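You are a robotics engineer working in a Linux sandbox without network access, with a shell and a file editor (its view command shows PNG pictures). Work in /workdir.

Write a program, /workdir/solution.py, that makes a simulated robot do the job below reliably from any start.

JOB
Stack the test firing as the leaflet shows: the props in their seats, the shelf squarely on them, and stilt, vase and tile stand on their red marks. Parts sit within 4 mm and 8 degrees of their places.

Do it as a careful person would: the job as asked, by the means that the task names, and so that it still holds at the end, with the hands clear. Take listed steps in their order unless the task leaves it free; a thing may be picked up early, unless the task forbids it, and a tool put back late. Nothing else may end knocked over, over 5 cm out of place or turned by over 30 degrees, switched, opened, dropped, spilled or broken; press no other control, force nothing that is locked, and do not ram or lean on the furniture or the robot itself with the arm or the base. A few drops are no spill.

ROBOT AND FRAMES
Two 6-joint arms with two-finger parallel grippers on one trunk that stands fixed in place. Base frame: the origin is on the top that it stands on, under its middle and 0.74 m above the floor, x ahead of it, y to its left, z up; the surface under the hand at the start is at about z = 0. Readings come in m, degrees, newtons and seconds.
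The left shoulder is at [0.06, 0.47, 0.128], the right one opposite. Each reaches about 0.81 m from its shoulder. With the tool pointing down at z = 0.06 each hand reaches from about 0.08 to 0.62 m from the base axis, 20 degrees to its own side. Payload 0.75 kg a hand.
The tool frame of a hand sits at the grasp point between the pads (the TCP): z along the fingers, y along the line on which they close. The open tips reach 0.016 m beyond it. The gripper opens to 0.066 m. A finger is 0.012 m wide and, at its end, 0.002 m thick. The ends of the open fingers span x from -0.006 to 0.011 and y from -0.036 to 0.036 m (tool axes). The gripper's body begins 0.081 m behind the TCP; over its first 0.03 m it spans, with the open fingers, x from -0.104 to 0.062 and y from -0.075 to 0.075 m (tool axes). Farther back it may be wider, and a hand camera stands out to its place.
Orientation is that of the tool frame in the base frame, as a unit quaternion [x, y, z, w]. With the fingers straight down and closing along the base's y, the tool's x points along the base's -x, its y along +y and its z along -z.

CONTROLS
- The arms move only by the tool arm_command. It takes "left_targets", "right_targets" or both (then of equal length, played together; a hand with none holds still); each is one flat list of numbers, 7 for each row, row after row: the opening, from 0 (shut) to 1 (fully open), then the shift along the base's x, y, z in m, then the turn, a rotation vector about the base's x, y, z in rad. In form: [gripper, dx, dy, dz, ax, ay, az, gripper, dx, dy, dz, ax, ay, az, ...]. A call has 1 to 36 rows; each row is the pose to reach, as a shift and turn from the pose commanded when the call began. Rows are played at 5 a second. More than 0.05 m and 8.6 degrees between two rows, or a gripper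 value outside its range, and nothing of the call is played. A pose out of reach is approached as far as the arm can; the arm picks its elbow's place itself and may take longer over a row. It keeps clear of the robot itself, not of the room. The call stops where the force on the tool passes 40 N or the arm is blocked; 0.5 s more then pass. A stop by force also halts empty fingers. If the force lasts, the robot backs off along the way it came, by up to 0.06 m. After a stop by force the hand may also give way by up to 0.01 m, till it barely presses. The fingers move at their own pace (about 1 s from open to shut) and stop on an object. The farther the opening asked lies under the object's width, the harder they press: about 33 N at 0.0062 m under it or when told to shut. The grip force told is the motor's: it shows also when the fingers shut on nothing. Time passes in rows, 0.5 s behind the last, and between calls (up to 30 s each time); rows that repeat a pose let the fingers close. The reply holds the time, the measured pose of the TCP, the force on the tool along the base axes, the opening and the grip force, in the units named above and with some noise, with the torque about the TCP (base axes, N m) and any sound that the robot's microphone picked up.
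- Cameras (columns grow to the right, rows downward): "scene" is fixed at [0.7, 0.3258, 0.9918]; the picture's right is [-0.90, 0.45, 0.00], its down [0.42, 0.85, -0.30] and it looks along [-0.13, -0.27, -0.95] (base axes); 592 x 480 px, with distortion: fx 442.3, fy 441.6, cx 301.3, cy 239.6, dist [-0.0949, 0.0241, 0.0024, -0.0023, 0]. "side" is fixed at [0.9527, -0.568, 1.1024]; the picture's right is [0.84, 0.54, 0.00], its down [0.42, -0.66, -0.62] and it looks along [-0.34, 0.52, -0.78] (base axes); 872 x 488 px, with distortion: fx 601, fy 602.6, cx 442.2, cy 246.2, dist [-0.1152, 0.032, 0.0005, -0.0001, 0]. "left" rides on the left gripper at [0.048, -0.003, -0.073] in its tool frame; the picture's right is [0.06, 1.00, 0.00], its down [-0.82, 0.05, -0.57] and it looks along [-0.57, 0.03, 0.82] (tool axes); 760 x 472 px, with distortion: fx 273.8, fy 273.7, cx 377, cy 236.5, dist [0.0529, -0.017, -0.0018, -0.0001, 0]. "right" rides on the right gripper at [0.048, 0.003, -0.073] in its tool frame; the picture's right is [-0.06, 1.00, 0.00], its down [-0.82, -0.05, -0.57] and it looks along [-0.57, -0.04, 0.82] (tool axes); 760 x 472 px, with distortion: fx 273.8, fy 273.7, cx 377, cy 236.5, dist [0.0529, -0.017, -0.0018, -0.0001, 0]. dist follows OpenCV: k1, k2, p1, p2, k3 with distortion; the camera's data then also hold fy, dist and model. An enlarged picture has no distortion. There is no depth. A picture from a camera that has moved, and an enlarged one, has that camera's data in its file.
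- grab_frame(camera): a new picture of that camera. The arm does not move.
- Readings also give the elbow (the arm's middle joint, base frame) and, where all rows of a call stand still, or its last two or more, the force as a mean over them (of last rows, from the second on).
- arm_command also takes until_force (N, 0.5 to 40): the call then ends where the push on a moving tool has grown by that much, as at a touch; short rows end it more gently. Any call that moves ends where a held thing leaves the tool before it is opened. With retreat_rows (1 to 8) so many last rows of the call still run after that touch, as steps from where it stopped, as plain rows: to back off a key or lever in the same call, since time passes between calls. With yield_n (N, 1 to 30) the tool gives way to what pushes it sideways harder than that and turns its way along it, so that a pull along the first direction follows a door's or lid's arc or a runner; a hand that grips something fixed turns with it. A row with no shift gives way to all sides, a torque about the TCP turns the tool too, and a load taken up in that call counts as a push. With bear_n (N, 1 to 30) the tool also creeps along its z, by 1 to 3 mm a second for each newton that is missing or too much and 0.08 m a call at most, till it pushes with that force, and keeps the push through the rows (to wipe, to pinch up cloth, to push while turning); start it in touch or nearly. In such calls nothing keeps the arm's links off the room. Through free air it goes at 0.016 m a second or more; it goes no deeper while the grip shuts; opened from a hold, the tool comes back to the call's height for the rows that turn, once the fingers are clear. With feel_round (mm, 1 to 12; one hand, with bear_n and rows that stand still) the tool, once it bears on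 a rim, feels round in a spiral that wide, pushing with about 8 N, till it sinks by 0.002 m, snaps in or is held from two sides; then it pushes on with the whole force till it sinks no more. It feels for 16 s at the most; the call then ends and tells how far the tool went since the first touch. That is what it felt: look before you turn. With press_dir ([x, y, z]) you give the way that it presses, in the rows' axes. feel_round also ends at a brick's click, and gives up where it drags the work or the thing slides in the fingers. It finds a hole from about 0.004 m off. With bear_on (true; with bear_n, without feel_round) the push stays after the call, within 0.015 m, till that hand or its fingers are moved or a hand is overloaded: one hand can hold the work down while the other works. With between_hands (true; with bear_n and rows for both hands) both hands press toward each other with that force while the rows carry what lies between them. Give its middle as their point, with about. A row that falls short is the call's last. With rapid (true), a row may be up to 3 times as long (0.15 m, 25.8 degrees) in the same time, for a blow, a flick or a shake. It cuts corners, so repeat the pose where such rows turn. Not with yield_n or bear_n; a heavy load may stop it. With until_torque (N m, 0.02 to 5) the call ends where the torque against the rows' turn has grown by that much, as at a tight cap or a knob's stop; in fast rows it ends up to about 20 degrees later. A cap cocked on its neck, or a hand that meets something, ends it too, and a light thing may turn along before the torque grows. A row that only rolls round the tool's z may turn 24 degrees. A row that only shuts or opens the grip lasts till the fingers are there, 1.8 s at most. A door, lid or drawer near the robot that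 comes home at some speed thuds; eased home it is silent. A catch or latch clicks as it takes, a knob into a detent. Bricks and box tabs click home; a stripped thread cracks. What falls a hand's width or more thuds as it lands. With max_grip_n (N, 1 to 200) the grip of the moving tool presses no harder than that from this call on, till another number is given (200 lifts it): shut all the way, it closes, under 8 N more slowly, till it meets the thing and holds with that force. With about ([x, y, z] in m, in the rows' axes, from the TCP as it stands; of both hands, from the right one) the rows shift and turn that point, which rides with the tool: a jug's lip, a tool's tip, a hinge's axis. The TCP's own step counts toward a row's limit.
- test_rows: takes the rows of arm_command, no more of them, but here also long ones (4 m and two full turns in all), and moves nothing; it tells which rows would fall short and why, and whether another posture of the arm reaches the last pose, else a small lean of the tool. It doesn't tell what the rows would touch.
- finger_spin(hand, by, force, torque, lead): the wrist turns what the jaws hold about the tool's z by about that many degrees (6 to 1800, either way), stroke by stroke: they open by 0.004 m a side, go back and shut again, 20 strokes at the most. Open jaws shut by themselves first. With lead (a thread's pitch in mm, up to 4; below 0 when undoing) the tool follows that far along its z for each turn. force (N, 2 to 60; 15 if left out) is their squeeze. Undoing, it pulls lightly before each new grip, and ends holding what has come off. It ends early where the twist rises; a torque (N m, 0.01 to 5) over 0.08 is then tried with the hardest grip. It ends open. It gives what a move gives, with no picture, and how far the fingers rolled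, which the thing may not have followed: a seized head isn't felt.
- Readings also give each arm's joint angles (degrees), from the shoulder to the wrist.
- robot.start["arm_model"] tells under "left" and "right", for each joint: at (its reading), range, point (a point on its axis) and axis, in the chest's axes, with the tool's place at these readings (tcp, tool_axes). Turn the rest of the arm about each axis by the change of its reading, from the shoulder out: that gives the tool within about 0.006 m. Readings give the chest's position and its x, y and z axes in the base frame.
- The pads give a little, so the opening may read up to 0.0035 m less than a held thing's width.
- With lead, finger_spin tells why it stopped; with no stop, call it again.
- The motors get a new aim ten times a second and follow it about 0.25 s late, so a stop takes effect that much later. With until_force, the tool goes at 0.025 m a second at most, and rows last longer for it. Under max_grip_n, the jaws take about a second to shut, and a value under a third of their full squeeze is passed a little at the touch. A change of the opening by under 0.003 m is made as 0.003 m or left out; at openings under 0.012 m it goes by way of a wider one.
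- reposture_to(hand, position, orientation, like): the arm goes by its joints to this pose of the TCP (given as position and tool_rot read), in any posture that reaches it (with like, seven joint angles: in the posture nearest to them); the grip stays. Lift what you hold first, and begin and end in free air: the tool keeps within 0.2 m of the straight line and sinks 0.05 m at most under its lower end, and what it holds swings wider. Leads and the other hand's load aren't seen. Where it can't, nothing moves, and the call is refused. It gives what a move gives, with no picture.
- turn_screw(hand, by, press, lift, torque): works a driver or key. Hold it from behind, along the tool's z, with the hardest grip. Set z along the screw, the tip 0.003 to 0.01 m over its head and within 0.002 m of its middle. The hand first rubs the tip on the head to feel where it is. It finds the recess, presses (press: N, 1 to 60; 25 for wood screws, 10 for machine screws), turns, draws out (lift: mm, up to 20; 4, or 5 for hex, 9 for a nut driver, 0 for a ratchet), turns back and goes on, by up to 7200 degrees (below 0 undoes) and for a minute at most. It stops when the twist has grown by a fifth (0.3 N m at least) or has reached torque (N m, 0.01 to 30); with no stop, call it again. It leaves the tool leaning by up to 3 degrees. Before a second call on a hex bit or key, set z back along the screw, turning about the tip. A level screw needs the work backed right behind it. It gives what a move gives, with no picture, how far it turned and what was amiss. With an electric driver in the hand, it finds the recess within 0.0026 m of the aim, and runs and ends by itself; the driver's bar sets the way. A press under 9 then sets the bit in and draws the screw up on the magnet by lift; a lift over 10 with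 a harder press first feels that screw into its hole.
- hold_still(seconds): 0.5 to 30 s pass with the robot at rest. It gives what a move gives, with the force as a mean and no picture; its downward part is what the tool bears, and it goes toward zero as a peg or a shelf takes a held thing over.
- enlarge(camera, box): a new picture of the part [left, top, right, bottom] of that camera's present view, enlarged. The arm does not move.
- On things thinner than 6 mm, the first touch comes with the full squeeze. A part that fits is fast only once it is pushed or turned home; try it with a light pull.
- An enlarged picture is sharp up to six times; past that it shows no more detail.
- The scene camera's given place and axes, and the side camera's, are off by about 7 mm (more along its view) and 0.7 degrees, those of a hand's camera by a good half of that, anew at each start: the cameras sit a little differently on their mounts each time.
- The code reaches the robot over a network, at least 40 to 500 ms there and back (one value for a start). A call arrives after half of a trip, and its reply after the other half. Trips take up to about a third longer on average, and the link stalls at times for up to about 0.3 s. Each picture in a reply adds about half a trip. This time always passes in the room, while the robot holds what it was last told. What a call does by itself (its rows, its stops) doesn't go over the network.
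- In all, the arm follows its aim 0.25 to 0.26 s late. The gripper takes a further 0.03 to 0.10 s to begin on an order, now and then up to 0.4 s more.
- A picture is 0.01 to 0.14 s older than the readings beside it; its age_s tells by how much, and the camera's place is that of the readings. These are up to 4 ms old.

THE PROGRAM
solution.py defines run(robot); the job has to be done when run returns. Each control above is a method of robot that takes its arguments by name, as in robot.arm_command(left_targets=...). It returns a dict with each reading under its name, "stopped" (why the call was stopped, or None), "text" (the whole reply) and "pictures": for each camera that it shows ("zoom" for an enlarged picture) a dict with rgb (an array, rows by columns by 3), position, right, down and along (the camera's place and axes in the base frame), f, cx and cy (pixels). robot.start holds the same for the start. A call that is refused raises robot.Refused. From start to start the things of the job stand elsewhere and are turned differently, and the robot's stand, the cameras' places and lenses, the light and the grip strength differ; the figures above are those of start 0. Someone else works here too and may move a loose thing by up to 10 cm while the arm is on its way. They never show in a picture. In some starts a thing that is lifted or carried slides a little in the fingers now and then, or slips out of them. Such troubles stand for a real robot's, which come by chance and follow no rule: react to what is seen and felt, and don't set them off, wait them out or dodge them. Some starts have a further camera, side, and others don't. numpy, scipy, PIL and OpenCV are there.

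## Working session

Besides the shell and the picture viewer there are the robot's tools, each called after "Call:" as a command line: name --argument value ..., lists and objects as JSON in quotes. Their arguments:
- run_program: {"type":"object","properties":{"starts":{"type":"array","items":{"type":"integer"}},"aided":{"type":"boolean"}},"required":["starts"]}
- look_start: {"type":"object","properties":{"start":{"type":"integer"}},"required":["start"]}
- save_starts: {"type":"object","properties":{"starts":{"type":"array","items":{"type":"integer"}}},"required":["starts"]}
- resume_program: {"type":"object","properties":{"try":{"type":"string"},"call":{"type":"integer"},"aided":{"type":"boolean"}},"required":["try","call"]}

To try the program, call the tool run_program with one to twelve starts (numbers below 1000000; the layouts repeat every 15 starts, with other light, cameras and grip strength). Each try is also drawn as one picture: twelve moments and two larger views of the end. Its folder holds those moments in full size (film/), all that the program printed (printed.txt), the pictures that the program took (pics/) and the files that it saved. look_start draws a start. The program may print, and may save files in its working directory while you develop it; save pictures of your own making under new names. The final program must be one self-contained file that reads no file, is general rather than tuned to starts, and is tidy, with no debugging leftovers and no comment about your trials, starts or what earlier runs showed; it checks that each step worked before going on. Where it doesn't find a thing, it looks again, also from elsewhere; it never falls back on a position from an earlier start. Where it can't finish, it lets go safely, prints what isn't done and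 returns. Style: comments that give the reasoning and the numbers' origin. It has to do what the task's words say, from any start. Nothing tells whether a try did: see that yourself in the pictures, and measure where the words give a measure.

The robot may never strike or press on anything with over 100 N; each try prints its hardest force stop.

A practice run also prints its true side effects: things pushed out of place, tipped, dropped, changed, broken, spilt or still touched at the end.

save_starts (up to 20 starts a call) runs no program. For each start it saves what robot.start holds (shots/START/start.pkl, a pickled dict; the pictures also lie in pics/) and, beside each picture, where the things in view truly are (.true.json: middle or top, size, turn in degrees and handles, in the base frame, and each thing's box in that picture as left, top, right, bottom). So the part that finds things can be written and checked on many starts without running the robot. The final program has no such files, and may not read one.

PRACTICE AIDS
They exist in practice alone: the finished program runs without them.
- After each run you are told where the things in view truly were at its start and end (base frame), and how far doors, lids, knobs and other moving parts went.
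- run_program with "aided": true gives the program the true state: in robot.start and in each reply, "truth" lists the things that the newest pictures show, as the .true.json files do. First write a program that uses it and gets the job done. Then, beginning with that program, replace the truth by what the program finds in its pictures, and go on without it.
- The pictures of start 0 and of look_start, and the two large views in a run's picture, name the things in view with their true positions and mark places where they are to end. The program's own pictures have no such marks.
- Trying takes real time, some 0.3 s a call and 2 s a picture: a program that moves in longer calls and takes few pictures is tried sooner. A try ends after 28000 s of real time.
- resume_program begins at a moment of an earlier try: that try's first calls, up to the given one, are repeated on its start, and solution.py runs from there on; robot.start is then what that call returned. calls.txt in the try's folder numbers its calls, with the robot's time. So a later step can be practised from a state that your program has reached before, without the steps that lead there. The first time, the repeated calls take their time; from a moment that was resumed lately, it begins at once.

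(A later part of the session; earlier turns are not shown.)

```bash
cd /workdir && wc -l src/*.py && cat src/a_head.py src/b_shapes.py
```

```text
  102 src/a_head.py
  262 src/b_shapes.py
  266 src/c_vision.py
  142 src/d_arm.py
  237 src/e_hand.py
  128 src/f_plan.py
   15 src/g_scene.py
  143 src/h_job.py
 1295 total
"""Stack the test firing as its leaflet shows.

The leaflet's order is: stilt on the slab's red ring, bowl on the stilt, three
props in their seats, shelf on the props, vase on the shelf's red ring, stand on
its red oblong, and the two tiles in the stand.

The arms are soft and their readings are off by degrees, while seats and slots
leave about a millimetre. So every move is steered by the hand's own camera,
which sees fingers, part and target in one picture.
"""
import collections
import functools
import itertools

import cv2
import numpy as np
from scipy.linalg import block_diag
from scipy.spatial.transform import Rotation

MM = 1e-3
DEG = np.pi / 180
UP = np.array([0.0, 0.0, 1.0])


class Trouble(Exception):
    """A step did not go as planned, and the robot has to look again."""


# ---------------------------------------------------------------------------
# Poses are 4 x 4 matrices, in metres. A step is a shift and a rotation vector.
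# ---------------------------------------------------------------------------
def pose(p=(0, 0, 0), R=None):
    T = np.eye(4)
    T[:3, 3] = p
    if R is not None:
        T[:3, :3] = R
    return T


def inv(T):
    return pose(-T[:3, :3].T @ T[:3, 3], T[:3, :3].T)


def apply(T, points):
    return np.asarray(points) @ T[:3, :3].T + T[:3, 3]


def turn(rotvec):
    return Rotation.from_rotvec(rotvec).as_matrix()


def rot_y(a):
    c, s = np.cos(a), np.sin(a)
    return np.array([[c, 0, s], [0, 1, 0], [-s, 0, c]])


def rot_z(a):
    c, s = np.cos(a), np.sin(a)
    return np.array([[c, -s, 0], [s, c, 0], [0, 0, 1]])


def nudged(T, step):
    """T shifted by step[:3] and turned about its own origin by step[3:]."""
    return pose(T[:3, 3] + step[:3], turn(step[3:]) @ T[:3, :3])


def step_between(A, B):
    """The step that nudges A onto B."""
    spin = Rotation.from_matrix(B[:3, :3] @ A[:3, :3].T).as_rotvec()
    return np.r_[B[:3, 3] - A[:3, 3], spin]


def shifted(T, shift):
    return pose(T[:3, 3] + shift, T[:3, :3])


def spun(T, angle):
    """T turned about the vertical through its origin."""
    return pose(T[:3, 3], rot_z(angle) @ T[:3, :3])


def yaw_of(T):
    return np.arctan2(T[1, 0] - T[0, 1], T[0, 0] + T[1, 1])


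def lean_of(T):
    return np.arccos(np.clip(T[2, 2], -1, 1))


def wrap(a, period=2 * np.pi):
    return (a + period / 2) % period - period / 2


def norm(v):
    return np.linalg.norm(v, axis=-1)


def doubt(across, up, lean, yaw):
    """Standard deviations of a step, from mm and degrees."""
    return np.array([across * MM] * 2 + [up * MM] + [lean * DEG] * 2 + [yaw * DEG])


# ---------------------------------------------------------------------------
# Shapes. Sizes are in mm, measured in enlarged pictures of the parts. Each
# shape has its origin in the middle of its foot.
# ---------------------------------------------------------------------------
# Typical RGB of each surface. Only the way the colour changes across an edge
# is used, so the light and a camera's colour cast matter little.
PAINTS = dict(
    table=(205, 170, 120), board=(108, 82, 63), wood=(190, 155, 100),
    slab=(222, 205, 162), slab_side=(165, 148, 115), band=(55, 48, 42),
    seat=(175, 155, 118), red=(135, 58, 36), wash=(228, 218, 200),
    clay=(210, 165, 112), clay_side=(178, 128, 80), hole=(60, 42, 28),
    stilt=(222, 210, 188), stilt_side=(175, 160, 135), pink=(205, 105, 110),
    pink_inside=(115, 48, 58), yellow=(205, 165, 35), brick=(175, 78, 44),
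    slot=(60, 22, 13), green=(95, 155, 95), blue=(85, 110, 180),
    paper=(205, 198, 185), black=(25, 22, 20), room=(140, 130, 115))
PAINT_NAMES = list(PAINTS)
MARK_WIDTH = 1.6 * MM


def circle(r, x=0, y=0, n=32):
    a = np.arange(n) * 2 * np.pi / n
    return np.c_[x + r * np.cos(a), y + r * np.sin(a)]


def oblong(half_x, half_y, x=0, y=0, cut=0):
    """An anticlockwise outline, with its corners cut off if asked."""
    if cut:
        half = [(half_x, half_y - cut), (half_x - cut, half_y),
                (cut - half_x, half_y), (-half_x, half_y - cut)]
    else:
        half = [(half_x, half_y), (-half_x, half_y)]
    return np.r_[np.array(half), -np.array(half)] + (x, y)


def at_height(outline, z):
    return np.c_[outline, np.full(len(outline), z)]


class Shape:
    """Painted triangles and red lines to see it by, and solids to keep clear of.

    `period` is the turn about the vertical after which it looks the same; a
    round shape has 0.
    """

    def __init__(self, period=360):
        self.period = period * DEG
        self.points, self.faces, self.paints, self.lifts = [], [], [], []
        self.marks, self.solids = np.zeros((0, 2, 3)), np.zeros((0, 7))

    def _add(self, points, faces, paints, lift=0.0):
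        self.faces += list(np.add(faces, len(self.points)))
        self.points += list(points * MM)
        self.paints += [PAINT_NAMES.index(paint) for paint in paints]
        self.lifts += [lift] * len(faces)
        return self

    def loft(self, rings, paints):
        """A body through (outline, z) rings. Paints run from the foot to the top,
        and a body that closes on itself has no top."""
        n = len(rings[0][0])
        fan = np.array([(0, i, i + 1) for i in range(1, n - 1)])
        band = np.array([face for i in range(n) for j in [(i + 1) % n]
                         for face in ((i, j, j + n), (i, j + n, i + n))])
        parts = [(band + k * n, paints[k]) for k in range(len(rings) - 1)]
        if len(paints) == len(rings):
            parts += [(fan[:, ::-1], paints[0]), (fan + (len(rings) - 1) * n, paints[-1])]
        return self._add(np.vstack([at_height(*ring) for ring in rings]),
                         np.vstack([faces for faces, _ in parts]),
                         [paint for faces, paint in parts for _ in faces])

    def lathe(self, profile, paints, x=0, y=0, n=32):
        return self.loft([(circle(r, x, y, n), z) for r, z in profile], paints)

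    def block(self, half_x, half_y, low, high, side, top, x=0, y=0):
        outline = oblong(half_x, half_y, x, y)
        self.solid(low, high, half_x, half_y, x=x, y=y)
        return self.loft([(outline, low), (outline, high)], [side, top])

    def opening(self, outline, z, paint):
        """A recess, drawn as a dark patch that shows through the top face."""
        fan = [(0, i, i + 1) for i in range(1, len(outline) - 1)]
        return self._add(at_height(outline, z), fan, [paint] * len(fan), lift=4.5 * MM)

    def mark(self, outline, z):
        line = at_height(outline, z) * MM
        self.marks = np.r_[self.marks, np.stack([line, np.roll(line, -1, 0)], 1)]
        return self

    def solid(self, low, high, half_x=0, half_y=0, r=0, x=0, y=0):
        """An upright box grown sideways by r; without the box, a cylinder."""
        row = np.array([[x, y, (low + high) / 2, half_x, half_y, (high - low) / 2, r]])
        self.solids = np.r_[self.solids, row * MM]
        return self

    def done(self):
        self.points, self.faces = np.array(self.points), np.array(self.faces)
        self.paints, self.lifts = np.array(self.paints), np.array(self.lifts)
        a, b, c = self.points[self.faces].transpose(1, 0, 2)
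        self.normals = np.cross(b - a, c - a)
        sides = {}
        for k, face in enumerate(self.faces.tolist()):
            for i, j in zip(face, face[1:] + face[:1]):
                sides.setdefault((min(i, j), max(i, j)), []).append(k)
        self.edges = np.array(list(sides))
        self.sides = np.array([(s[0], s[-1]) for s in sides.values()])
        self.low, self.high = self.points.min(0), self.points.max(0)
        self.middle = (self.low + self.high) / 2
        self.radius = norm(self.points - self.middle).max()
        return self

    def skin(self):
        """Points some 7 mm apart all over the surface, the corners among them."""
        points = [self.points]
        for corners in self.points[self.faces]:
            n = int(norm(corners - np.roll(corners, 1, 0)).max() / (5 * MM)) + 1
            i, j = np.triu_indices(n + 1)
            points.append(np.c_[i, j - i, n - j] / n @ corners)
        points = np.vstack(points)
        return points[np.unique(np.round(points / (7 * MM)), axis=0, return_index=True)[1]]


def board_shape():
    shape = Shape().block(139.1, 338.9, 0, 12, "table", "board")
    shape.block(12.6, 49.5, 12, 26, "wood", "wood", x=-85, y=-180)  # the tiles' rack
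    for y in (184, 296):  # the shelf's rests
        shape.block(50, 7, 12, 42, "wood", "wood", x=-60, y=y)
    return shape.done()


def slab_shape():
    outline = oblong(80.2, 100.1, cut=15)
    shape = Shape().loft([(outline, z) for z in (0, 5, 17.7, 30)],
                         ["slab_side", "band", "slab_side", "slab"])
    for x, y, _ in SEATS:
        shape.opening(circle(13.5, x, y), 30, "seat")
    return shape.mark(circle(24, *STILT_MARK[:2], n=48), 30).solid(0, 30, 62, 82, 18).done()


def shelf_shape():
    outline = oblong(62, 82)
    shape = Shape().loft([(outline, 0), (outline, 10)], ["clay", "wash"]).solid(0, 10, 13, 12)
    for side in (-1, 1):
        shape.opening(oblong(12.9, 12.9, 0, 25 * side, cut=1.5), 10, "hole")
        shape.solid(0, 10, 24.5, 82, x=37.5 * side).solid(0, 10, 13, 22, y=60 * side)
    shape.mark(circle(21, *VASE_MARK[:2], n=48), 10)
    return shape.mark(oblong(15, 40, *STAND_MARK[:2]), 10).done()


def stilt_shape():
    shape = Shape(120).lathe([(21, 0), (21, 9.3), (12, 9.3), (12, 0), (21, 0)],
                             ["stilt_side", "stilt", "stilt_side", "stilt_side"])
    for x, y in -circle(16, n=3):
        shape.lathe([(3.3, 9.3), (1.4, 14)], ["stilt_side", "stilt"], x, y, n=12)
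    return shape.solid(0, 9.3, r=21.3).solid(9.3, 14, r=18).done()


def stand_shape():
    shape = Shape(180).block(12.9, 37, 0, 18, "brick", "brick")
    for x, y, _ in SLOTS.values():
        shape.opening(oblong(3.95, 13.4, x, y), 17.3, "slot")
    return shape.done()


def tile_shape(glaze):
    outline = oblong(3.5, 13)
    shape = Shape(180).loft([(outline, z) for z in (0, 20.7, 50)], ["clay_side", glaze, glaze])
    return shape.solid(0, 50, 3.5, 13).done()


def finger_shape(side):
    """In tool axes, from the inner edge of the tip. The wedge has a bulge at its root."""
    sections = [(-81, -24, 19, 8, 27), (-58, -24, 26, 7.3, 27), (-44, -23, 25.5, 6, 27),
                (-39, -21.7, 18.8, 5.4, 26.5), (16, -1.8, 8.2, -0.1, 1.55)]
    rings = [(oblong((x1 - x0) / 2, (y1 - y0) / 2, (x1 + x0) / 2, side * (y1 + y0) / 2), z)
             for z, x0, x1, y0, y1 in sections]
    return Shape().loft(rings, ["black"] * 5).done()


# Where each part's foot belongs on the thing that bears it, as the leaflet shows.
STILT_MARK, BOWL_REST = (18, 0, 30), (0, 0, 14)
SEATS = [(-47, 0, 26), (42, -62, 26), (42, 62, 26)]
SHELF_REST = (0, 0, 90)
VASE_MARK, STAND_MARK = (-37, 0, 10), (40, 0, 10)
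SLOTS = {"blue tile": (0, -18, 5), "green tile": (0, 18, 5)}
RACK_SLOTS = [(-85, -210, 17), (-85, -150, 17)]

SHAPES = {
    "table": Shape().block(365, 700, -20, 0, "table", "table", x=265).done(),
    "board": board_shape(),
    "slab": slab_shape(),
    "shelf": shelf_shape(),
    "stilt": stilt_shape(),
    "stand": stand_shape(),
    "blue tile": tile_shape("blue"),
    "green tile": tile_shape("green"),
    "prop": Shape(0).lathe([(11.4, 0), (12.5, 1.1), (12.5, 62.9), (11.4, 64)],
                           ["clay_side", "clay_side", "clay", "clay"])
                    .opening(circle(5, n=20), 64, "hole").solid(0, 64, r=12.8).done(),
    "bowl": Shape(0).lathe([(22.9, 0), (26, 4.2), (28.1, 13.7), (28.3, 25), (28.5, 36),
                            (25, 36), (25, 13), (18, 4)], ["pink"] * 5 + ["pink_inside"] * 3)
                    .solid(0, 36, r=28.5).done(),
    "vase": Shape(0).lathe([(17.6, 0), (23.9, 8.3), (26.3, 21.6), (23.4, 37.6), (12.2, 54.6),
                            (11, 62.9), (14, 70)], ["yellow"] * 7)
                    .opening(circle(9, n=20), 70, "hole")
                    .solid(0, 38, r=26.3).solid(38, 48, r=22).solid(48, 70, r=15).done(),
    # The leaflet's sheet, in axes along its slant, from the middle of its foot edge.
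    "leaflet": Shape().block(151.5, 210, -2, 0, "paper", "paper", x=-151.5).done(),
}
FINGERS = {side: finger_shape(side) for side in (-1, 1)}
LEAFLET_SLANT = rot_y(61 * DEG)


class Thing:
    """A shape at a pose. Its doubt holds it near that pose in a fit; None fixes it."""

    def __init__(self, name, T, doubt=None, shape=None, rides=False):
        self.name, self.T, self.doubt, self.rides = name, T, doubt, rides
        self.shape = shape or SHAPES[name]
        # Of the last look: its edge points in view, and the share of them that matched.
        self.points, self.share = 0, 0.0

    @property
    def in_sight(self):
        return self.points >= 20 and self.share >= 0.45

    @property
    def p(self):
        return self.T[:3, 3]

    @property
    def middle(self):
        return apply(self.T, self.shape.middle)

    def moved_to(self, T):
        return Thing(self.name, T, self.doubt, self.shape, self.rides)

    def distances(self, points):
        """How far each point lies outside the solids (below 0 inside)."""
        solids = self.shape.solids[:, None]
        beyond = np.abs(apply(inv(self.T), points) - solids[..., :3]) - solids[..., 3:6]
        x, y, z = beyond.transpose(2, 0, 1)
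        aside = box_distance(x, y) - solids[..., 6]
        return box_distance(aside, z).min(0)


def box_distance(a, b):
    """The distance from a corner, given how far a point lies beyond its two sides."""
    return np.hypot(np.maximum(a, 0), np.maximum(b, 0)) + np.minimum(np.maximum(a, b), 0)


def clearance(points, radii, things, enough=30 * MM):
    """The least gap between some balls and the things, up to `enough`."""
    radii = np.broadcast_to(radii, len(points))
    for thing in things:
        near = norm(points - thing.middle) - radii < thing.shape.radius + max(enough, 0)
        if near.any():
            enough = min(enough, (thing.distances(points[near]) - radii[near]).min())
    return enough
```

```bash
cd /workdir && cat src/c_vision.py
```

```text
# ---------------------------------------------------------------------------
# Seeing: the shapes' edges are drawn into a picture, the real edges are sought
# beside them, and camera and things are moved till the two agree.
# ---------------------------------------------------------------------------
# Brightness, red against green and yellow against blue. The two hues count
# double, since shade changes them less than it changes brightness.
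OPPONENT = np.array([[0.33, 0.34, 0.33], [1.2, -1.2, 0], [0.6, 0.6, -1.2]], np.float32)
PAINT_HUES = np.array(list(PAINTS.values())) @ OPPONENT.T
WIDEST_SHIFT = 48


class Picture:
    """A picture with its lens. Camera axes: x right, y down, z along."""

    def __init__(self, data):
        self.rgb = data["rgb"]
        self.size = np.array(self.rgb.shape[1::-1])
        self.f = np.array([data["f"], data.get("fy", data["f"])])
        self.centre = np.array([data["cx"], data["cy"]])
        self.dist = np.array(data.get("dist", np.zeros(5)), float)
        axes = np.c_[data["right"], data["down"], data["along"]]
        self.told = pose(data["position"], Rotation.from_matrix(axes).as_matrix())
        self.hues = cv2.GaussianBlur(self.rgb.astype(np.float32) @ OPPONENT.T, (0, 0), 0.7)
        self._slopes = {}

    def pixels(self, points):
        depth = np.maximum(points[..., 2], 1e-4)
        x, y = points[..., 0] / depth, points[..., 1] / depth
        k1, k2, p1, p2, _ = self.dist
        r2 = np.minimum(x * x + y * y, 3.0)  # the lens model ends at the corners
        gain = 1 + k1 * r2 + k2 * r2 * r2
        bent = np.stack([x * gain + 2 * p1 * x * y + p2 * (r2 + 2 * x * x),
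                         y * gain + p1 * (r2 + 2 * y * y) + 2 * p2 * x * y], -1)
        return bent * self.f + self.centre

    def rays(self, pixels):
        rays = np.c_[(pixels - self.centre) / self.f, np.ones(len(pixels))]
        for _ in range(6):
            rays[:, :2] += (pixels - self.pixels(rays)) / self.f
        return rays

    def holds(self, pixels, margin=0):
        return ((pixels >= margin) & (pixels <= self.size - 1 - margin)).all(-1)

    def slopes(self, shrink):
        """The hues' slopes across and down a shrunk copy, with a border all round."""
        if shrink not in self._slopes:
            small = cv2.GaussianBlur(self.hues, (0, 0), 0.7 * shrink)[::shrink, ::shrink]
            slopes = np.dstack([cv2.Sobel(small, -1, 1, 0), cv2.Sobel(small, -1, 0, 1)]) / 8
            slopes /= norm(slopes)[..., None] + 6  # so that no one strong edge decides
            self._slopes[shrink] = np.pad(slopes, [(WIDEST_SHIFT,) * 2] * 2 + [(0, 0)])
        return self._slopes[shrink]


def cast(things, camera, rays):
    """Depth, thing and paint that each ray meets first; -1 stands for the room."""
    depth = np.full(len(rays), np.inf)
    owner, paint = np.full(len(rays), -1), np.full(len(rays), -1)
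    units = rays / norm(rays)[:, None]
    for k, thing in enumerate(things):
        shape, T = thing.shape, inv(camera) @ thing.T
        near = np.flatnonzero(norm(np.cross(units, apply(T, shape.middle))) < shape.radius)
        if not len(near):
            continue
        corners = apply(T, shape.points)[shape.faces]
        front = np.flatnonzero(np.linalg.det(corners) < -1e-13)
        if not len(front):
            continue
        # A ray meets a triangle where it is a positive mix of the corners.
        unmix = np.linalg.inv(corners[front]).transpose(2, 1, 0).astype(np.float32)
        mix = rays[near].astype(np.float32) @ unmix
        with np.errstate(divide="ignore"):
            reach = np.where(mix.min(0) >= 0, 1 / mix.sum(0), np.inf)
        face = (reach - shape.lifts[front].astype(np.float32)).argmin(1)
        reach = reach[np.arange(len(near)), face]
        wins = reach < depth[near]
        depth[near[wins]], owner[near[wins]] = reach[wins], k
        paint[near[wins]] = shape.paints[front[face[wins]]]
    return depth, owner, paint


class Edges:
    """Points along the visible edges of the watched things in one picture."""

    def __init__(self, picture, camera, things, watched, spacing=5.0):
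        self.picture, self.things = picture, things
        rows = [self._sample(things.index(thing), camera, spacing) for thing in watched]
        self.owner, self.local, self.along, self.is_mark = map(np.concatenate, zip(*rows))
        points, pixels, normals = self.place(camera)
        aside = [picture.rays(pixels + side * normals) for side in (-2, 2)]
        found = cast(things, camera, np.vstack([points / points[:, 2:], *aside]))
        depth, owner, paint = (a.reshape(3, -1) for a in found)
        hidden = depth[0] < points[:, 2] - 3 * MM
        hidden |= ((owner != self.owner) & (depth < points[:, 2] - 6 * MM)).any(0)
        before = np.where(self.is_mark, PAINT_NAMES.index("red"), paint[1])
        self.change = PAINT_HUES[paint[2]] - PAINT_HUES[before]
        # Against the room, or between like colours, either side may be the brighter.
        self.unsure = (paint[1:] < 0).any(0) | (norm(self.change) < 45)
        keep = ~hidden & (norm(self.change) > 15)
        for name in ("owner", "local", "along", "is_mark", "change", "unsure"):
            setattr(self, name, getattr(self, name)[keep])

    def _sample(self, k, camera, spacing):
        shape, T = self.things[k].shape, inv(camera) @ self.things[k].T
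        front = ((inv(T)[:3, 3] - shape.points[shape.faces[:, 0]]) * shape.normals).sum(1) > 0
        a, b = shape.sides.T
        shows = (front[a] != front[b]) | (
            front[a] & ((a == b) | (shape.paints[a] != shape.paints[b])))
        lines = np.r_[shape.points[shape.edges[shows]], shape.marks]
        # Short pieces keep the spacing even along lines that run toward the lens.
        count = np.ceil(norm(lines[:, 1] - lines[:, 0]) / (4 * MM) + 1e-6).astype(int)
        line = np.repeat(np.arange(len(lines)), count)
        nth = np.arange(len(line)) - np.repeat(np.cumsum(count) - count, count)
        piece = (lines[line, 1] - lines[line, 0]) / count[line, None]
        start = lines[line, 0] + piece * nth[:, None]
        ends = apply(T, np.stack([start, start + piece], 1))
        pixels = self.picture.pixels(ends)
        seen = (ends[..., 2] > 0.02).all(1) & self.picture.holds(pixels, 6).any(1)
        run = np.r_[0, np.cumsum(norm(pixels[:, 1] - pixels[:, 0]) * seen)]
        stops = np.arange(spacing / 2, run[-1], spacing)
        i = np.searchsorted(run, stops, "right") - 1
        local = start[i] + piece[i] * ((stops - run[i]) / (run[i + 1] - run[i]))[:, None]
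        inside = self.picture.holds(self.picture.pixels(apply(T, local)), 6)
        i, local = i[inside], local[inside]
        return np.full(len(i), k), local, piece[i] / norm(piece[i])[:, None], line[i] >= shows.sum()

    def place(self, camera):
        """The points in the camera's axes, their pixels and the edges' normals."""
        T = (inv(camera) @ np.array([thing.T for thing in self.things]))[self.owner]
        points = np.einsum("nij,nj->ni", T[:, :3, :3], self.local) + T[:, :3, 3]
        ahead = points + np.einsum("nij,nj->ni", T[:, :3, :3], self.along) * 1e-4
        pixels = self.picture.pixels(points)
        tangents = self.picture.pixels(ahead) - pixels
        tangents /= norm(tangents)[:, None] + 1e-12
        return points, pixels, tangents[:, ::-1] * (1, -1)

    def search(self, camera, reach):
        """Find the real edge within `reach` pixels of each point."""
        points, pixels, normals = self.place(camera)
        if not len(points):
            self.found, self.weight = pixels, np.zeros(0)
            return
        offsets = np.arange(-reach - 0.5, reach + 0.6, 0.5)
        tangents = normals[:, ::-1] * (-1, 1)

        def slope(offset):
            line = pixels[:, None] + offset[..., None] * normals[:, None]
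            total = 0
            for sign, t in itertools.product((-1, 1), (-1.5, 0, 1.5)):
                at = line + 0.75 * sign * normals[:, None] + t * tangents[:, None]
                total = total + sign * cv2.remap(self.picture.hues, at.astype(np.float32), None,
                                                 cv2.INTER_LINEAR, borderMode=cv2.BORDER_REPLICATE)
            return total / 4.5

        # A red line is two opposite edges, one line's width apart.
        half = np.maximum(0.4 * MARK_WIDTH * self.picture.f[0] / points[:, 2], 1.0) * self.is_mark
        step = slope(offsets + half[:, None])
        if self.is_mark.any():
            step[self.is_mark] = (step - slope(offsets - half[:, None]))[self.is_mark] / 2
        size = norm(step) + 1e-6
        agree = (step * self.change[:, None]).sum(2) / size / norm(self.change)[:, None]
        score = size * np.clip(1.5 * agree, 0.8 * self.unsure[:, None], 1)
        left, mid, right = score[:, :-2], score[:, 1:-1], score[:, 2:]
        peaks = np.where((mid > left) & (mid >= right), mid, 0)
        best = (np.sqrt(peaks) * np.exp(-0.5 * (offsets[1:-1] / reach) ** 2)).argmax(1)
        left, mid, right, peak = (a[np.arange(len(best)), best] for a in (left, mid, right, peaks))
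        fine = np.clip(0.5 * (right - left) / np.maximum(2 * mid - left - right, 1e-6), -1, 1)
        self.found = pixels + (offsets[1:-1][best] + 0.5 * fine)[:, None] * normals
        # Grain gives slopes of about 2 a pixel, a clear edge 10 or more.
        self.weight = np.clip((peak - 2.5) / 7.5, 0, 1)

    def misses(self, camera):
        _, pixels, normals = self.place(camera)
        return ((self.found - pixels) * normals).sum(1)

    def best_shifts(self, camera, reach, shrink, count=1):
        """(score, shift in pixels) where all points together best lie on edges."""
        _, pixels, normals = self.place(camera)
        use = ~self.is_mark & self.picture.holds(pixels, shrink)
        if use.sum() < 8:
            return []
        unit = self.change / norm(self.change)[:, None]
        expected = (normals[:, :, None] * unit[:, None]).reshape(-1, 6).astype(np.float32)
        slopes, r = self.picture.slopes(shrink), min(int(reach / shrink), WIDEST_SHIFT)
        at = np.rint(pixels[use] / shrink).astype(int) + WIDEST_SHIFT
        score = sum(slopes[v - r:v + r + 1, u - r:u + r + 1] @ e
                    for e, (u, v) in zip(expected[use], at)) / use.sum()
        v, u = np.nonzero(score >= cv2.dilate(score, np.ones((5, 5))))
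        return [(score[v[k], u[k]], np.array([u[k] - r, v[k] - r]) * float(shrink))
                for k in np.argsort(-score[v, u])[:count]]


class Fit:
    """Camera and watched things, moved till their edges match the picture.

    The things themselves stay as they are. `seen` has a copy of each at its new
    pose, with its number of edge points and the share that found an edge.
    """

    def __init__(self, picture, camera, camera_cov, things, watched, reaches, first=None):
        self.picture, self.camera = picture, camera if first is None else first
        self.seen = {thing: thing.moved_to(thing.T) for thing in things}
        self._ride(camera)
        twins, watched = list(self.seen.values()), [self.seen[thing] for thing in watched]
        free = [twin for twin in watched if twin.doubt is not None]
        # A round thing shows no turn, so it keeps the one it has.
        spreads = [t.doubt * (1, 1, 1, 1, 1, 1 if t.shape.period else 1e-3) for t in free]
        stiffness = block_diag(np.linalg.inv(camera_cov), *(np.diag(s ** -2) for s in spreads))
        moved = np.r_[step_between(camera, self.camera), np.zeros(6 * len(free))]
        for n, reach in enumerate(reaches):
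            if n % 2 == 0:
                self.edges = Edges(picture, self.camera, twins, watched)
            self.edges.search(self.camera, reach)
            for _ in range(3):
                J, miss = self._slopes(twins, free)
                # Far misses are other edges. Neighbouring points err together, so
                # each counts as 1.5 pixels of noise.
                weight = self.edges.weight / (1 + (miss / (0.35 * reach)) ** 2) ** 2 / 1.5 ** 2
                H = stiffness + J.T @ (J * weight[:, None])
                step = np.linalg.solve(H, J.T @ (miss * weight) - stiffness @ moved)
                moved += step
                for twin, part in zip(free, step[6:].reshape(-1, 6)):
                    twin.T = nudged(twin.T, part)
                before, self.camera = self.camera, nudged(self.camera, step[:6])
                self._ride(before)
        self.camera_cov = np.linalg.inv(H)[:6, :6]
        good = (np.abs(self.edges.misses(self.camera)) < 1.3) & (self.edges.weight > 0.1)
        for k, twin in enumerate(twins):
            twin.points = int((self.edges.owner == k).sum())
            twin.share = good[self.edges.owner == k].sum() / max(twin.points, 1)
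        self.share = good.sum() / max(len(good), 1)

    def _ride(self, before):
        for twin in self.seen.values():
            if twin.rides:
                twin.T = self.camera @ inv(before) @ twin.T

    def _slopes(self, twins, free):
        """How each point's miss changes with the steps of camera and things."""
        camera, owner = self.camera, self.edges.owner
        points, pixels, normals = self.edges.place(camera)
        pull = np.c_[normals, -(normals * points[:, :2]).sum(1) / points[:, 2]]
        pull = (pull * self.picture.f[0] / points[:, 2:]) @ camera[:3, :3].T
        world = apply(camera, points)

        def about(T, mine):
            return np.c_[pull, np.cross(world - T[:3, 3], pull)] * mine[:, None]

        stays = np.array([not twin.rides for twin in twins])[owner]
        columns = [-about(camera, stays)] + [about(t.T, owner == twins.index(t)) for t in free]
        return np.hstack(columns), ((self.edges.found - pixels) * normals).sum(1)


def swung(picture, camera, shift):
    """The camera, turned so that what it sees moves by so many pixels."""
    return camera @ pose(R=turn([shift[1] / picture.f[1], -shift[0] / picture.f[0], 0]))


def slid(picture, camera, thing, shift):
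    """The thing's pose, moved level so that it shows so many pixels aside."""
    pixel = picture.pixels(apply(inv(camera), thing.middle)) + shift
    ray = camera[:3, :3] @ picture.rays(pixel[None])[0]
    way = camera[:3, 3] - thing.middle
    return shifted(thing.T, way - ray * way[2] / ray[2])
```

```bash
cd /workdir && cat src/d_arm.py
```

```text
# ---------------------------------------------------------------------------
# The arms. Link sizes and ranges are those of robot.start["arm_model"].
# ---------------------------------------------------------------------------
UPPER_ARM, FOREARM, HAND_LENGTH = np.hypot(0.3, 0.06), 0.3, 0.1998
ELBOW_BEND = np.arctan2(0.06, 0.3)
FULL_REACH = UPPER_ARM + FOREARM
FULL_OPENING = 66 * MM
# The wrist keeps some 20 degrees off its straight posture, where it would flip.
JOINT_LOW = np.array([-170, -100, 4, -130, 18, -168]) * DEG
JOINT_HIGH = np.array([170, 68, 170, 130, 122, 168]) * DEG
# Half the width of each joint's friction band, measured by slow reversals.
FRICTION = np.array([0.32, 0.68, 0.43, 0.09, 0.07, 0.23]) * DEG
# How far a joint ends from where this model expects it.
SCATTER = np.array([0.1, 0.15, 0.2, 0.15, 0.2, 0.17]) * DEG
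# Sag of each joint for a metre of level lever to the elbow, wrist and hand.
SAG = np.array([[0, 0, 0], [0.8, 0.6, 1.0], [0, 0.6, 1.0],
                [0, 0, 5], [0, 0, 4], [0, 0, 0]]) * DEG
HAND_WEIGHT_AT = np.array([-0.015, 0, -0.1])


class Arm:
    """Moves one arm so that its readings, not its aims, follow a path."""

    def __init__(self, robot, name):
        self.robot, self.name = robot, name
        self.side = 1 if name == "right" else -1
        self.shoulder = np.add(robot.start["chest position"],
                               robot.start["arm_model"][name]["point"][1])
        self.read(robot.start)
        self.opening = 1.0
        # For each joint: the sag beyond the model, and the friction band.
        self.give = np.c_[np.zeros(6), FRICTION]
        self.give_cov = np.array([np.diag([(0.2 * DEG) ** 2, (0.15 * f) ** 2]) for f in FRICTION])
        self.aimed = self.forward(self.resting_aim(self.q))

    def frames(self, q):
        """The tool's pose, and each joint's place and axis."""
        waist = rot_z(self.side * q[0])
        fore = waist @ rot_y(q[1] + q[2])
        rolled = fore @ rot_z(self.side * q[3])
        R = rolled @ rot_y(q[4]) @ rot_z(self.side * q[5])
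        elbow = self.shoulder + UPPER_ARM * waist @ rot_y(q[1] + ELBOW_BEND)[:, 2]
        wrist = elbow + FOREARM * fore[:, 2]
        places = np.array([self.shoulder, self.shoulder, elbow, wrist, wrist, wrist])
        axes = np.array([self.side * UP, waist[:, 1], waist[:, 1],
                         self.side * fore[:, 2], rolled[:, 1], self.side * R[:, 2]])
        return pose(wrist + HAND_LENGTH * R[:, 2], R), places, axes

    def forward(self, q):
        return self.frames(q)[0]

    def to_wrist(self, T):
        return T[:3, 3] - HAND_LENGTH * T[:3, 2] - self.shoulder

    def inverse(self, T):
        """The joints, elbow up, that come nearest to a pose."""
        x, y, z = self.to_wrist(T)
        span = min(np.sqrt(x * x + y * y + z * z), FULL_REACH - 1e-6)
        lift = np.arccos((UPPER_ARM ** 2 + span ** 2 - FOREARM ** 2) / (2 * UPPER_ARM * span))
        fold = np.arccos((span ** 2 - UPPER_ARM ** 2 - FOREARM ** 2) / (2 * UPPER_ARM * FOREARM))
        waist, upper = np.arctan2(y, x), np.arctan2(np.hypot(x, y), z) - lift
        M = (rot_z(waist) @ rot_y(upper + fold)).T @ T[:3, :3]
        return np.array([self.side * waist, upper - ELBOW_BEND, fold + ELBOW_BEND,
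                         self.side * np.arctan2(M[1, 2], M[0, 2]), np.arccos(M[2, 2]),
                         self.side * np.arctan2(M[2, 1], -M[2, 0])])

    def read(self, reply):
        R = Rotation.from_quat(reply[self.name + "_tool_rot"]).as_matrix()
        self.told = pose(reply[self.name + "_position"], R)
        self.q = self.inverse(self.told)
        self.width = reply[self.name + "_grip_width"]

    def sag(self, q):
        T, places, axes = self.frames(q)
        weights = np.array([places[2], places[3], apply(T, HAND_WEIGHT_AT)])
        moments = np.cross(weights - places[:, None], -UP)
        return ((moments * axes[:, None]).sum(2) * SAG).sum(1)

    def resting_aim(self, q):
        """The aim that holds the joints at q with no strain on their friction."""
        return q - self.sag(q) - self.give[:, 0]

    def play(self, aims):
        """Send tool poses as rows: 36 a call, each under 50 mm and 8.6 degrees."""
        steps = [(a, step_between(a, b)) for a, b in zip([self.aimed, *aims], aims)]
        aims = [nudged(a, step * (k + 1) / n) for a, step in steps
                for n in [int(max(norm(step[:3]) / (48 * MM), norm(step[3:]) / (8.4 * DEG))) + 1]
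                for k in range(n)]
        for first in range(0, len(aims), 36):
            batch = aims[first:first + 36]
            rows = [[self.opening, *step_between(self.aimed, T)] for T in batch]
            reply = self.robot.arm_command(**{self.name + "_targets": np.ravel(rows).tolist()})
            self.read(reply)
            self.aimed = batch[-1]
            if reply["stopped"]:
                self.aimed = self.forward(self.resting_aim(self.q))
                self.give_cov[:, 0, 0] += (0.5 * DEG) ** 2
                raise Trouble(f"the {self.name} arm stopped: {reply['stopped']}")

    def follow(self, path, free=True):
        """Follow joint readings, one a row. `free` says that nothing is touched.

        A joint moves only once its aim leads by the friction band, so the lead
        is added while it moves and taken off at the end, which stops its creep.
        """
        travel = np.abs(path[-1] - self.q).max()
        lead, last, aims = np.zeros(6), self.q, []
        for q in path:
            lead, last = np.clip(lead + (q - last) / (0.05 * DEG), -1, 1), q
            aims.append(self.forward(self.resting_aim(q) + lead * self.give[:, 1]))
        self.play(aims + [aims[-1]] * 2 + [self.forward(self.resting_aim(path[-1]))])
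        # The miss at the end tells sag and friction, by a Kalman step for each joint.
        self.give_cov[:, 0, 0] += (0.015 * DEG + 0.002 * travel) ** 2
        for j in np.flatnonzero((np.abs(lead) > 0.9) & free):
            row = np.array([1, -lead[j]])
            gain = self.give_cov[j] @ row / (row @ self.give_cov[j] @ row + SCATTER[j] ** 2)
            self.give[j] += gain * (self.q[j] - path[-1][j])
            self.give_cov[j] -= np.outer(gain, row @ self.give_cov[j])

    def set_fingers(self, width):
        """Open or shut to a width; five rows are the second that this takes."""
        self.opening = float(np.clip(width / FULL_OPENING, 0, 1))
        self.play([self.aimed] * 5)

    def settle_aim(self):
        """Make the aim known exactly: rows only ever tell its change."""
        self.aimed = self.forward(self.resting_aim(self.q))
        self.read(self.robot.reposture_to(
            hand=self.name, position=self.aimed[:3, 3].tolist(),
            orientation=Rotation.from_matrix(self.aimed[:3, :3]).as_quat().tolist()))


def eased(count):
    """Fractions of a move, row by row, that start and end gently."""
    return (1 - np.cos(np.pi * np.arange(1, count + 1) / count)) / 2


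def hand_axes(heading, tilt):
    """Fingers closing level, tilted from straight down to point along heading."""
    return rot_z(heading) @ rot_y(np.pi - tilt)
```

```bash
cd /workdir && cat src/e_hand.py
```

```text
# ---------------------------------------------------------------------------
# A hand: an arm that knows, from its camera, where its fingers truly are.
# ---------------------------------------------------------------------------
# The readings' error is modelled as an offset in each joint, a slack in each
# that is forgotten as the posture changes, and a shift of the arm's base against
# the frame in which the scene camera placed the things.
OFFSET_DOUBT = np.array([2, 2, 2, 3, 3, 3]) * DEG
SLACK_DOUBT, SLACK_MEMORY, SLACK_FLOOR = 0.35 * DEG, 60 * DEG, 0.06 * DEG
BASE_DOUBT = np.array([15, 15, 3]) * MM
# Balls round the gripper's body (x, y, z, radius in tool axes): the fingers'
# rail, the block behind it, the camera and the wrist.
BODY = np.array([(0, y, -88, 22) for y in range(-60, 61, 20)]
                + [(-90, 0, -84, 26), (-65, 0, -88, 26), (-40, 0, -100, 26)]
                + [(48, 0, -80, 16), (48, 0, -97, 16)]
                + [(0, 0, z, 38) for z in range(-120, -211, -30)]) * MM
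# The links are bars of some 22 mm radius; the rest is for the doubt in their places.
LINK_RADIUS = 27 * MM
ROOM = 15 * MM  # the gap kept on the way; rows cut corners by less than this
ROW_SHIFT, ROW_TURN = 30 * MM, 8 * DEG  # the most for a row, under the limits
# How far a thing may be from where it was: at rest, gripped, and after a slide.
STANDING, IN_HAND, SLID = doubt(1.5, 0.05, 0.05, 1.5), doubt(0.5, 0.5, 0.6, 0.6), doubt(4, 4, 8, 8)
NEAR, FAR = (7, 5, 4, 3, 2, 2), (18, 13, 9, 6, 4, 3, 2, 2)  # a fit's reaches, pixels
# Shares of edge points that found their edge.
GOOD_MATCH, CLEAR_MATCH, POOR_MATCH = 0.75, 0.6, 0.4
FIXED = np.diag(doubt(0.01, 0.01, 0.001, 0.001) ** 2)  # a camera's place that is known
PAD = np.array([3, 0, 11]) * MM  # the middle of the fingertips' pads, in tool axes


def size_of(step):
    """A step as one length. Height matters less, and a turn acts over 35 mm."""
    return max(norm(step[:2]), abs(step[2]) / 2, 35 * MM * norm(step[3:]))


class Hand(Arm):
    def __init__(self, robot, name, bench):
        super().__init__(robot, name)
        self.bench, self.held = bench, None
        # The held thing's pose in tool axes: as last seen, and as it was gripped.
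        self.grasp = self.gripped = None
        self.mount = inv(self.told) @ Picture(robot.start["pictures"][name]).told
        self.error = np.zeros(15)
        self.error_cov = np.diag(np.r_[OFFSET_DOUBT, [SLACK_DOUBT] * 6, BASE_DOUBT] ** 2)
        # Parked ahead of its shoulder and a little outward, it hides nothing.
        self.home = self.inverse(pose(self.shoulder + (0.25, -0.08 * self.side, 0.11),
                                      hand_axes(0, 0)))

    def true_frames(self, q):
        T, places, axes = self.frames(q + self.error[:6] + self.error[6:12])
        return shifted(T, self.error[12:]), places + self.error[12:], axes

    @property
    def tool(self):
        return self.true_frames(self.q)[0]

    def joints_for(self, T):
        return self.inverse(shifted(T, -self.error[12:])) - self.error[:6] - self.error[6:12]

    def span(self, T):
        return norm(self.to_wrist(T) - self.error[12:])

    def fingers(self, tool):
        return [Thing("finger", tool @ pose((0, side * self.width / 2, 0)), None, shape, True)
                for side, shape in FINGERS.items()]

    def hold(self, thing):
        """Take note that the thing rides with the hand from now on; None ends that."""
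        if self.held:
            self.held.rides = False
        self.held = thing
        if thing:
            thing.rides, thing.doubt = True, IN_HAND
            self.grasp = self.gripped = inv(self.tool) @ thing.T
        # A change of load bends the arm anew.
        self.give_cov[:, 0, 0] += (0.25 * DEG) ** 2
        self.error_cov[6:12, 6:12] += np.eye(6) * (0.15 * DEG) ** 2

    def follow(self, path, free=True):
        before = self.q
        try:
            super().follow(path, free)
        finally:
            kept = np.exp(-norm(self.q - before) / SLACK_MEMORY)
            scale = np.r_[np.ones(6), np.full(6, kept), np.ones(3)]
            self.error *= scale
            self.error_cov *= np.outer(scale, scale)
            self.error_cov[6:12, 6:12] += np.eye(6) * (
                (1 - kept ** 2) * SLACK_DOUBT ** 2 + SLACK_FLOOR ** 2)
            if self.held:
                self.held.T = self.tool @ self.grasp

    # -- Looking ------------------------------------------------------------
    def find_mount(self):
        """Find the camera's true place on the hand, from the open fingertips."""
        zoom = self.robot.enlarge(camera=self.name, box=[230, 130, 530, 316])
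        picture, fingers = Picture(zoom["pictures"]["zoom"]), self.fingers(pose())
        for finger in fingers:
            finger.rides = False
        cov = np.diag(doubt(4, 4, 0.4, 0.4) ** 2)
        fits = [Fit(picture, self.mount, cov, fingers, fingers, (50, 35, 25) + FAR[:-2],
                    nudged(self.mount, np.r_[aside, 0, 0, 0, 0]))
                for aside in [(0, 0), *circle(5 * MM, n=4)]]
        self.mount = max(fits, key=lambda fit: fit.share).camera
        return max(fit.share for fit in fits)

    def look(self):
        """Take a picture, and correct the hand's pose and the things' by it."""
        picture = Picture(self.robot.grab_frame(camera=self.name)["pictures"][self.name])
        tool, places, axes = self.true_frames(self.q)
        camera = tool @ self.mount
        J = np.c_[np.cross(axes, camera[:3, 3] - places), axes].T
        J = np.c_[J, J, np.eye(6, 3)]
        cov = J @ self.error_cov @ J.T
        if self.held:
            self.held.T = tool @ self.gripped
        things = self.bench.things + self.fingers(tool)
        fit = best_fit(picture, camera, cov, things, self.bench.watched)
        if fit.share < POOR_MATCH:
            raise Trouble(f"the {self.name} camera does not show what was expected")
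        gain = self.error_cov @ J.T @ np.linalg.inv(cov)
        self.error += gain @ step_between(camera, fit.camera)
        self.error_cov -= gain @ (cov - fit.camera_cov) @ gain.T
        for thing in self.bench.watched:
            twin = fit.seen[thing]
            thing.points, thing.share = twin.points, twin.share
            if thing.in_sight:
                thing.T = twin.T
        if self.held:
            self.follow_load(fit)
        return fit

    def follow_load(self, fit):
        """Take the held thing's pose from a fit, or seek it where it may have slid.

        Fits start from the pose as gripped, since a faint bias would otherwise
        add up from look to look. Only a clear change replaces that pose.
        """
        load = fit.seen[self.held]
        if load.share < GOOD_MATCH:
            others = [twin for twin in fit.seen.values() if twin is not load]
            tool = fit.camera @ inv(self.mount)
            pad = apply(tool, PAD)
            for drop, swing in itertools.product((0, 6 * MM), (0, -10 * DEG, 10 * DEG)):
                T = pose(pad - drop * UP, turn(swing * tool[:3, 1])) @ shifted(fit.seen[self.held].T, -pad)
                guess = Thing(load.name, T, SLID)
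                guess = Fit(fit.picture, fit.camera, FIXED, others + [guess], [guess], FAR).seen[guess]
                if guess.points * guess.share > load.points * (load.share + 0.1) and guess.share > load.share:
                    load = guess
        self.held.points, self.held.share = load.points, load.share
        if load.in_sight:
            self.grasp = self.mount @ inv(fit.camera) @ load.T
            if size_of(step_between(self.gripped, self.grasp)) > 1.5 * MM:
                self.gripped = self.grasp
        self.held.T = self.tool @ self.grasp

    # -- Moving -------------------------------------------------------------
    def gap(self, q, width, things, load=None):
        """The least gap between the things and the arm, with a (shape, grasp) load."""
        T, (shoulder, _, elbow, wrist, _, _), axes = self.true_frames(q)
        fine = [shape.skin + (0, side * width / 2, 0) for side, shape in FINGERS.items()]
        fine = np.vstack(fine + ([apply(load[1], load[0].skin)] if load else []))
        # The upper arm runs straight for most of its length, then bends to the elbow.
        bar = turn(-ELBOW_BEND * axes[1]) @ (elbow - shoulder)
        links = np.r_[np.linspace(shoulder, shoulder + bar, 24), np.linspace(elbow, wrist, 16)]
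        points = np.r_[apply(T, fine), apply(T, BODY[:, :3]), links]
        radii = np.r_[np.zeros(len(fine)), BODY[:, 3], np.full(len(links), LINK_RADIUS)]
        return clearance(points, radii, things)

    def slide(self, T, pace=8 * MM, free=True):
        """Go straight to a pose nearby."""
        start, step = self.tool, step_between(self.tool, T)
        count = int(1.6 * max(norm(step[:3]) / pace, norm(step[3:]) / (3 * DEG))) + 2
        self.follow([self.joints_for(nudged(start, step * f)) for f in eased(count)], free)

    def raised(self, q, lift):
        """The joints that hold the tool higher up, drawn in where the reach ends."""
        T = shifted(self.true_frames(q)[0], lift * UP)
        way = self.to_wrist(T)
        level = np.sqrt(max(self.span(self.true_frames(q)[0]), 0.58) ** 2 - way[2] ** 2)
        return self.joints_for(shifted(T, way * (1, 1, 0) * min(level / norm(way[:2]) - 1, 0)))

    def leg(self, a, b):
        """Rows of joint readings from a to b."""
        poses = [self.forward(q) for q in np.linspace(a, b, 7)]
        steps = np.array([step_between(*pair) for pair in zip(poses, poses[1:])])
        rows = 6 * max(norm(steps[:, :3]).max() / ROW_SHIFT, norm(steps[:, 3:]).max() / ROW_TURN)
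        return [a + (b - a) * f for f in eased(int(1.7 * rows) + 2)] if rows > 0.03 else [b]

    def travel(self, q):
        """Go to a posture over the lowest way that keeps clear of everything."""
        things = [thing for thing in self.bench.things if thing is not self.held]
        load = self.held and (self.held.shape, self.grasp)
        ends = [(self.forward(end)[:3, 3], self.gap(end, self.width, things, load))
                for end in (self.q, q)]

        def clear(a, b):
            # Near its ends, a way cannot have much more room than they have.
            return all(self.gap(row, self.width, things, load) >= min(ROOM, *(
                gap - 2 * MM + 0.15 * norm(self.forward(row)[:3, 3] - p) for p, gap in ends))
                for row in np.linspace(a, b, 2 * len(self.leg(a, b))))

        lifts = itertools.product(np.array([0, 30, 60, 100, 150]) * MM, repeat=2)
        for first, last in sorted(lifts, key=sum):
            corners = [self.q, self.raised(self.q, first), self.raised(q, last), q]
            legs = list(zip(corners, corners[1:]))
            if all(clear(*leg) for leg in legs):
                return self.follow([row for leg in legs for row in self.leg(*leg)])
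        raise Trouble(f"the {self.name} arm finds no clear way")

    def close_in(self, T, within, point=pose(), pace=8 * MM):
        """Slide to a pose, again and again till a point of the tool is near enough.

        Every move ends some 0.7 mm off at random, which the readings show.
        """
        for _ in range(5):
            if size_of(step_between(self.tool @ point, T @ point)) < within:
                return
            self.slide(T, pace)


def best_fit(picture, camera, cov, things, watched):
    """Fit from the expected camera; where that matches badly, from likely others."""
    fit = Fit(picture, camera, cov, things, watched, NEAR)
    chance = np.random.default_rng(0)
    for count in (1, 12, 40):
        if fit.share >= CLEAR_MATCH:
            break
        guesses = [camera] + [nudged(camera, step) for step in
                              chance.multivariate_normal(np.zeros(6), cov, count - 1)]
        found = [(score, swung(picture, guess, shift)) for guess in guesses
                 for score, shift in Edges(picture, guess, things, watched, 12)
                 .best_shifts(guess, 60, 3)]
        found.sort(key=lambda pair: -pair[0])
        fits = [Fit(picture, camera, cov, things, watched, FAR, first) for _, first in found[:3]]
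        fit = max([fit, *fits], key=lambda fit: fit.share)
    return fit
```

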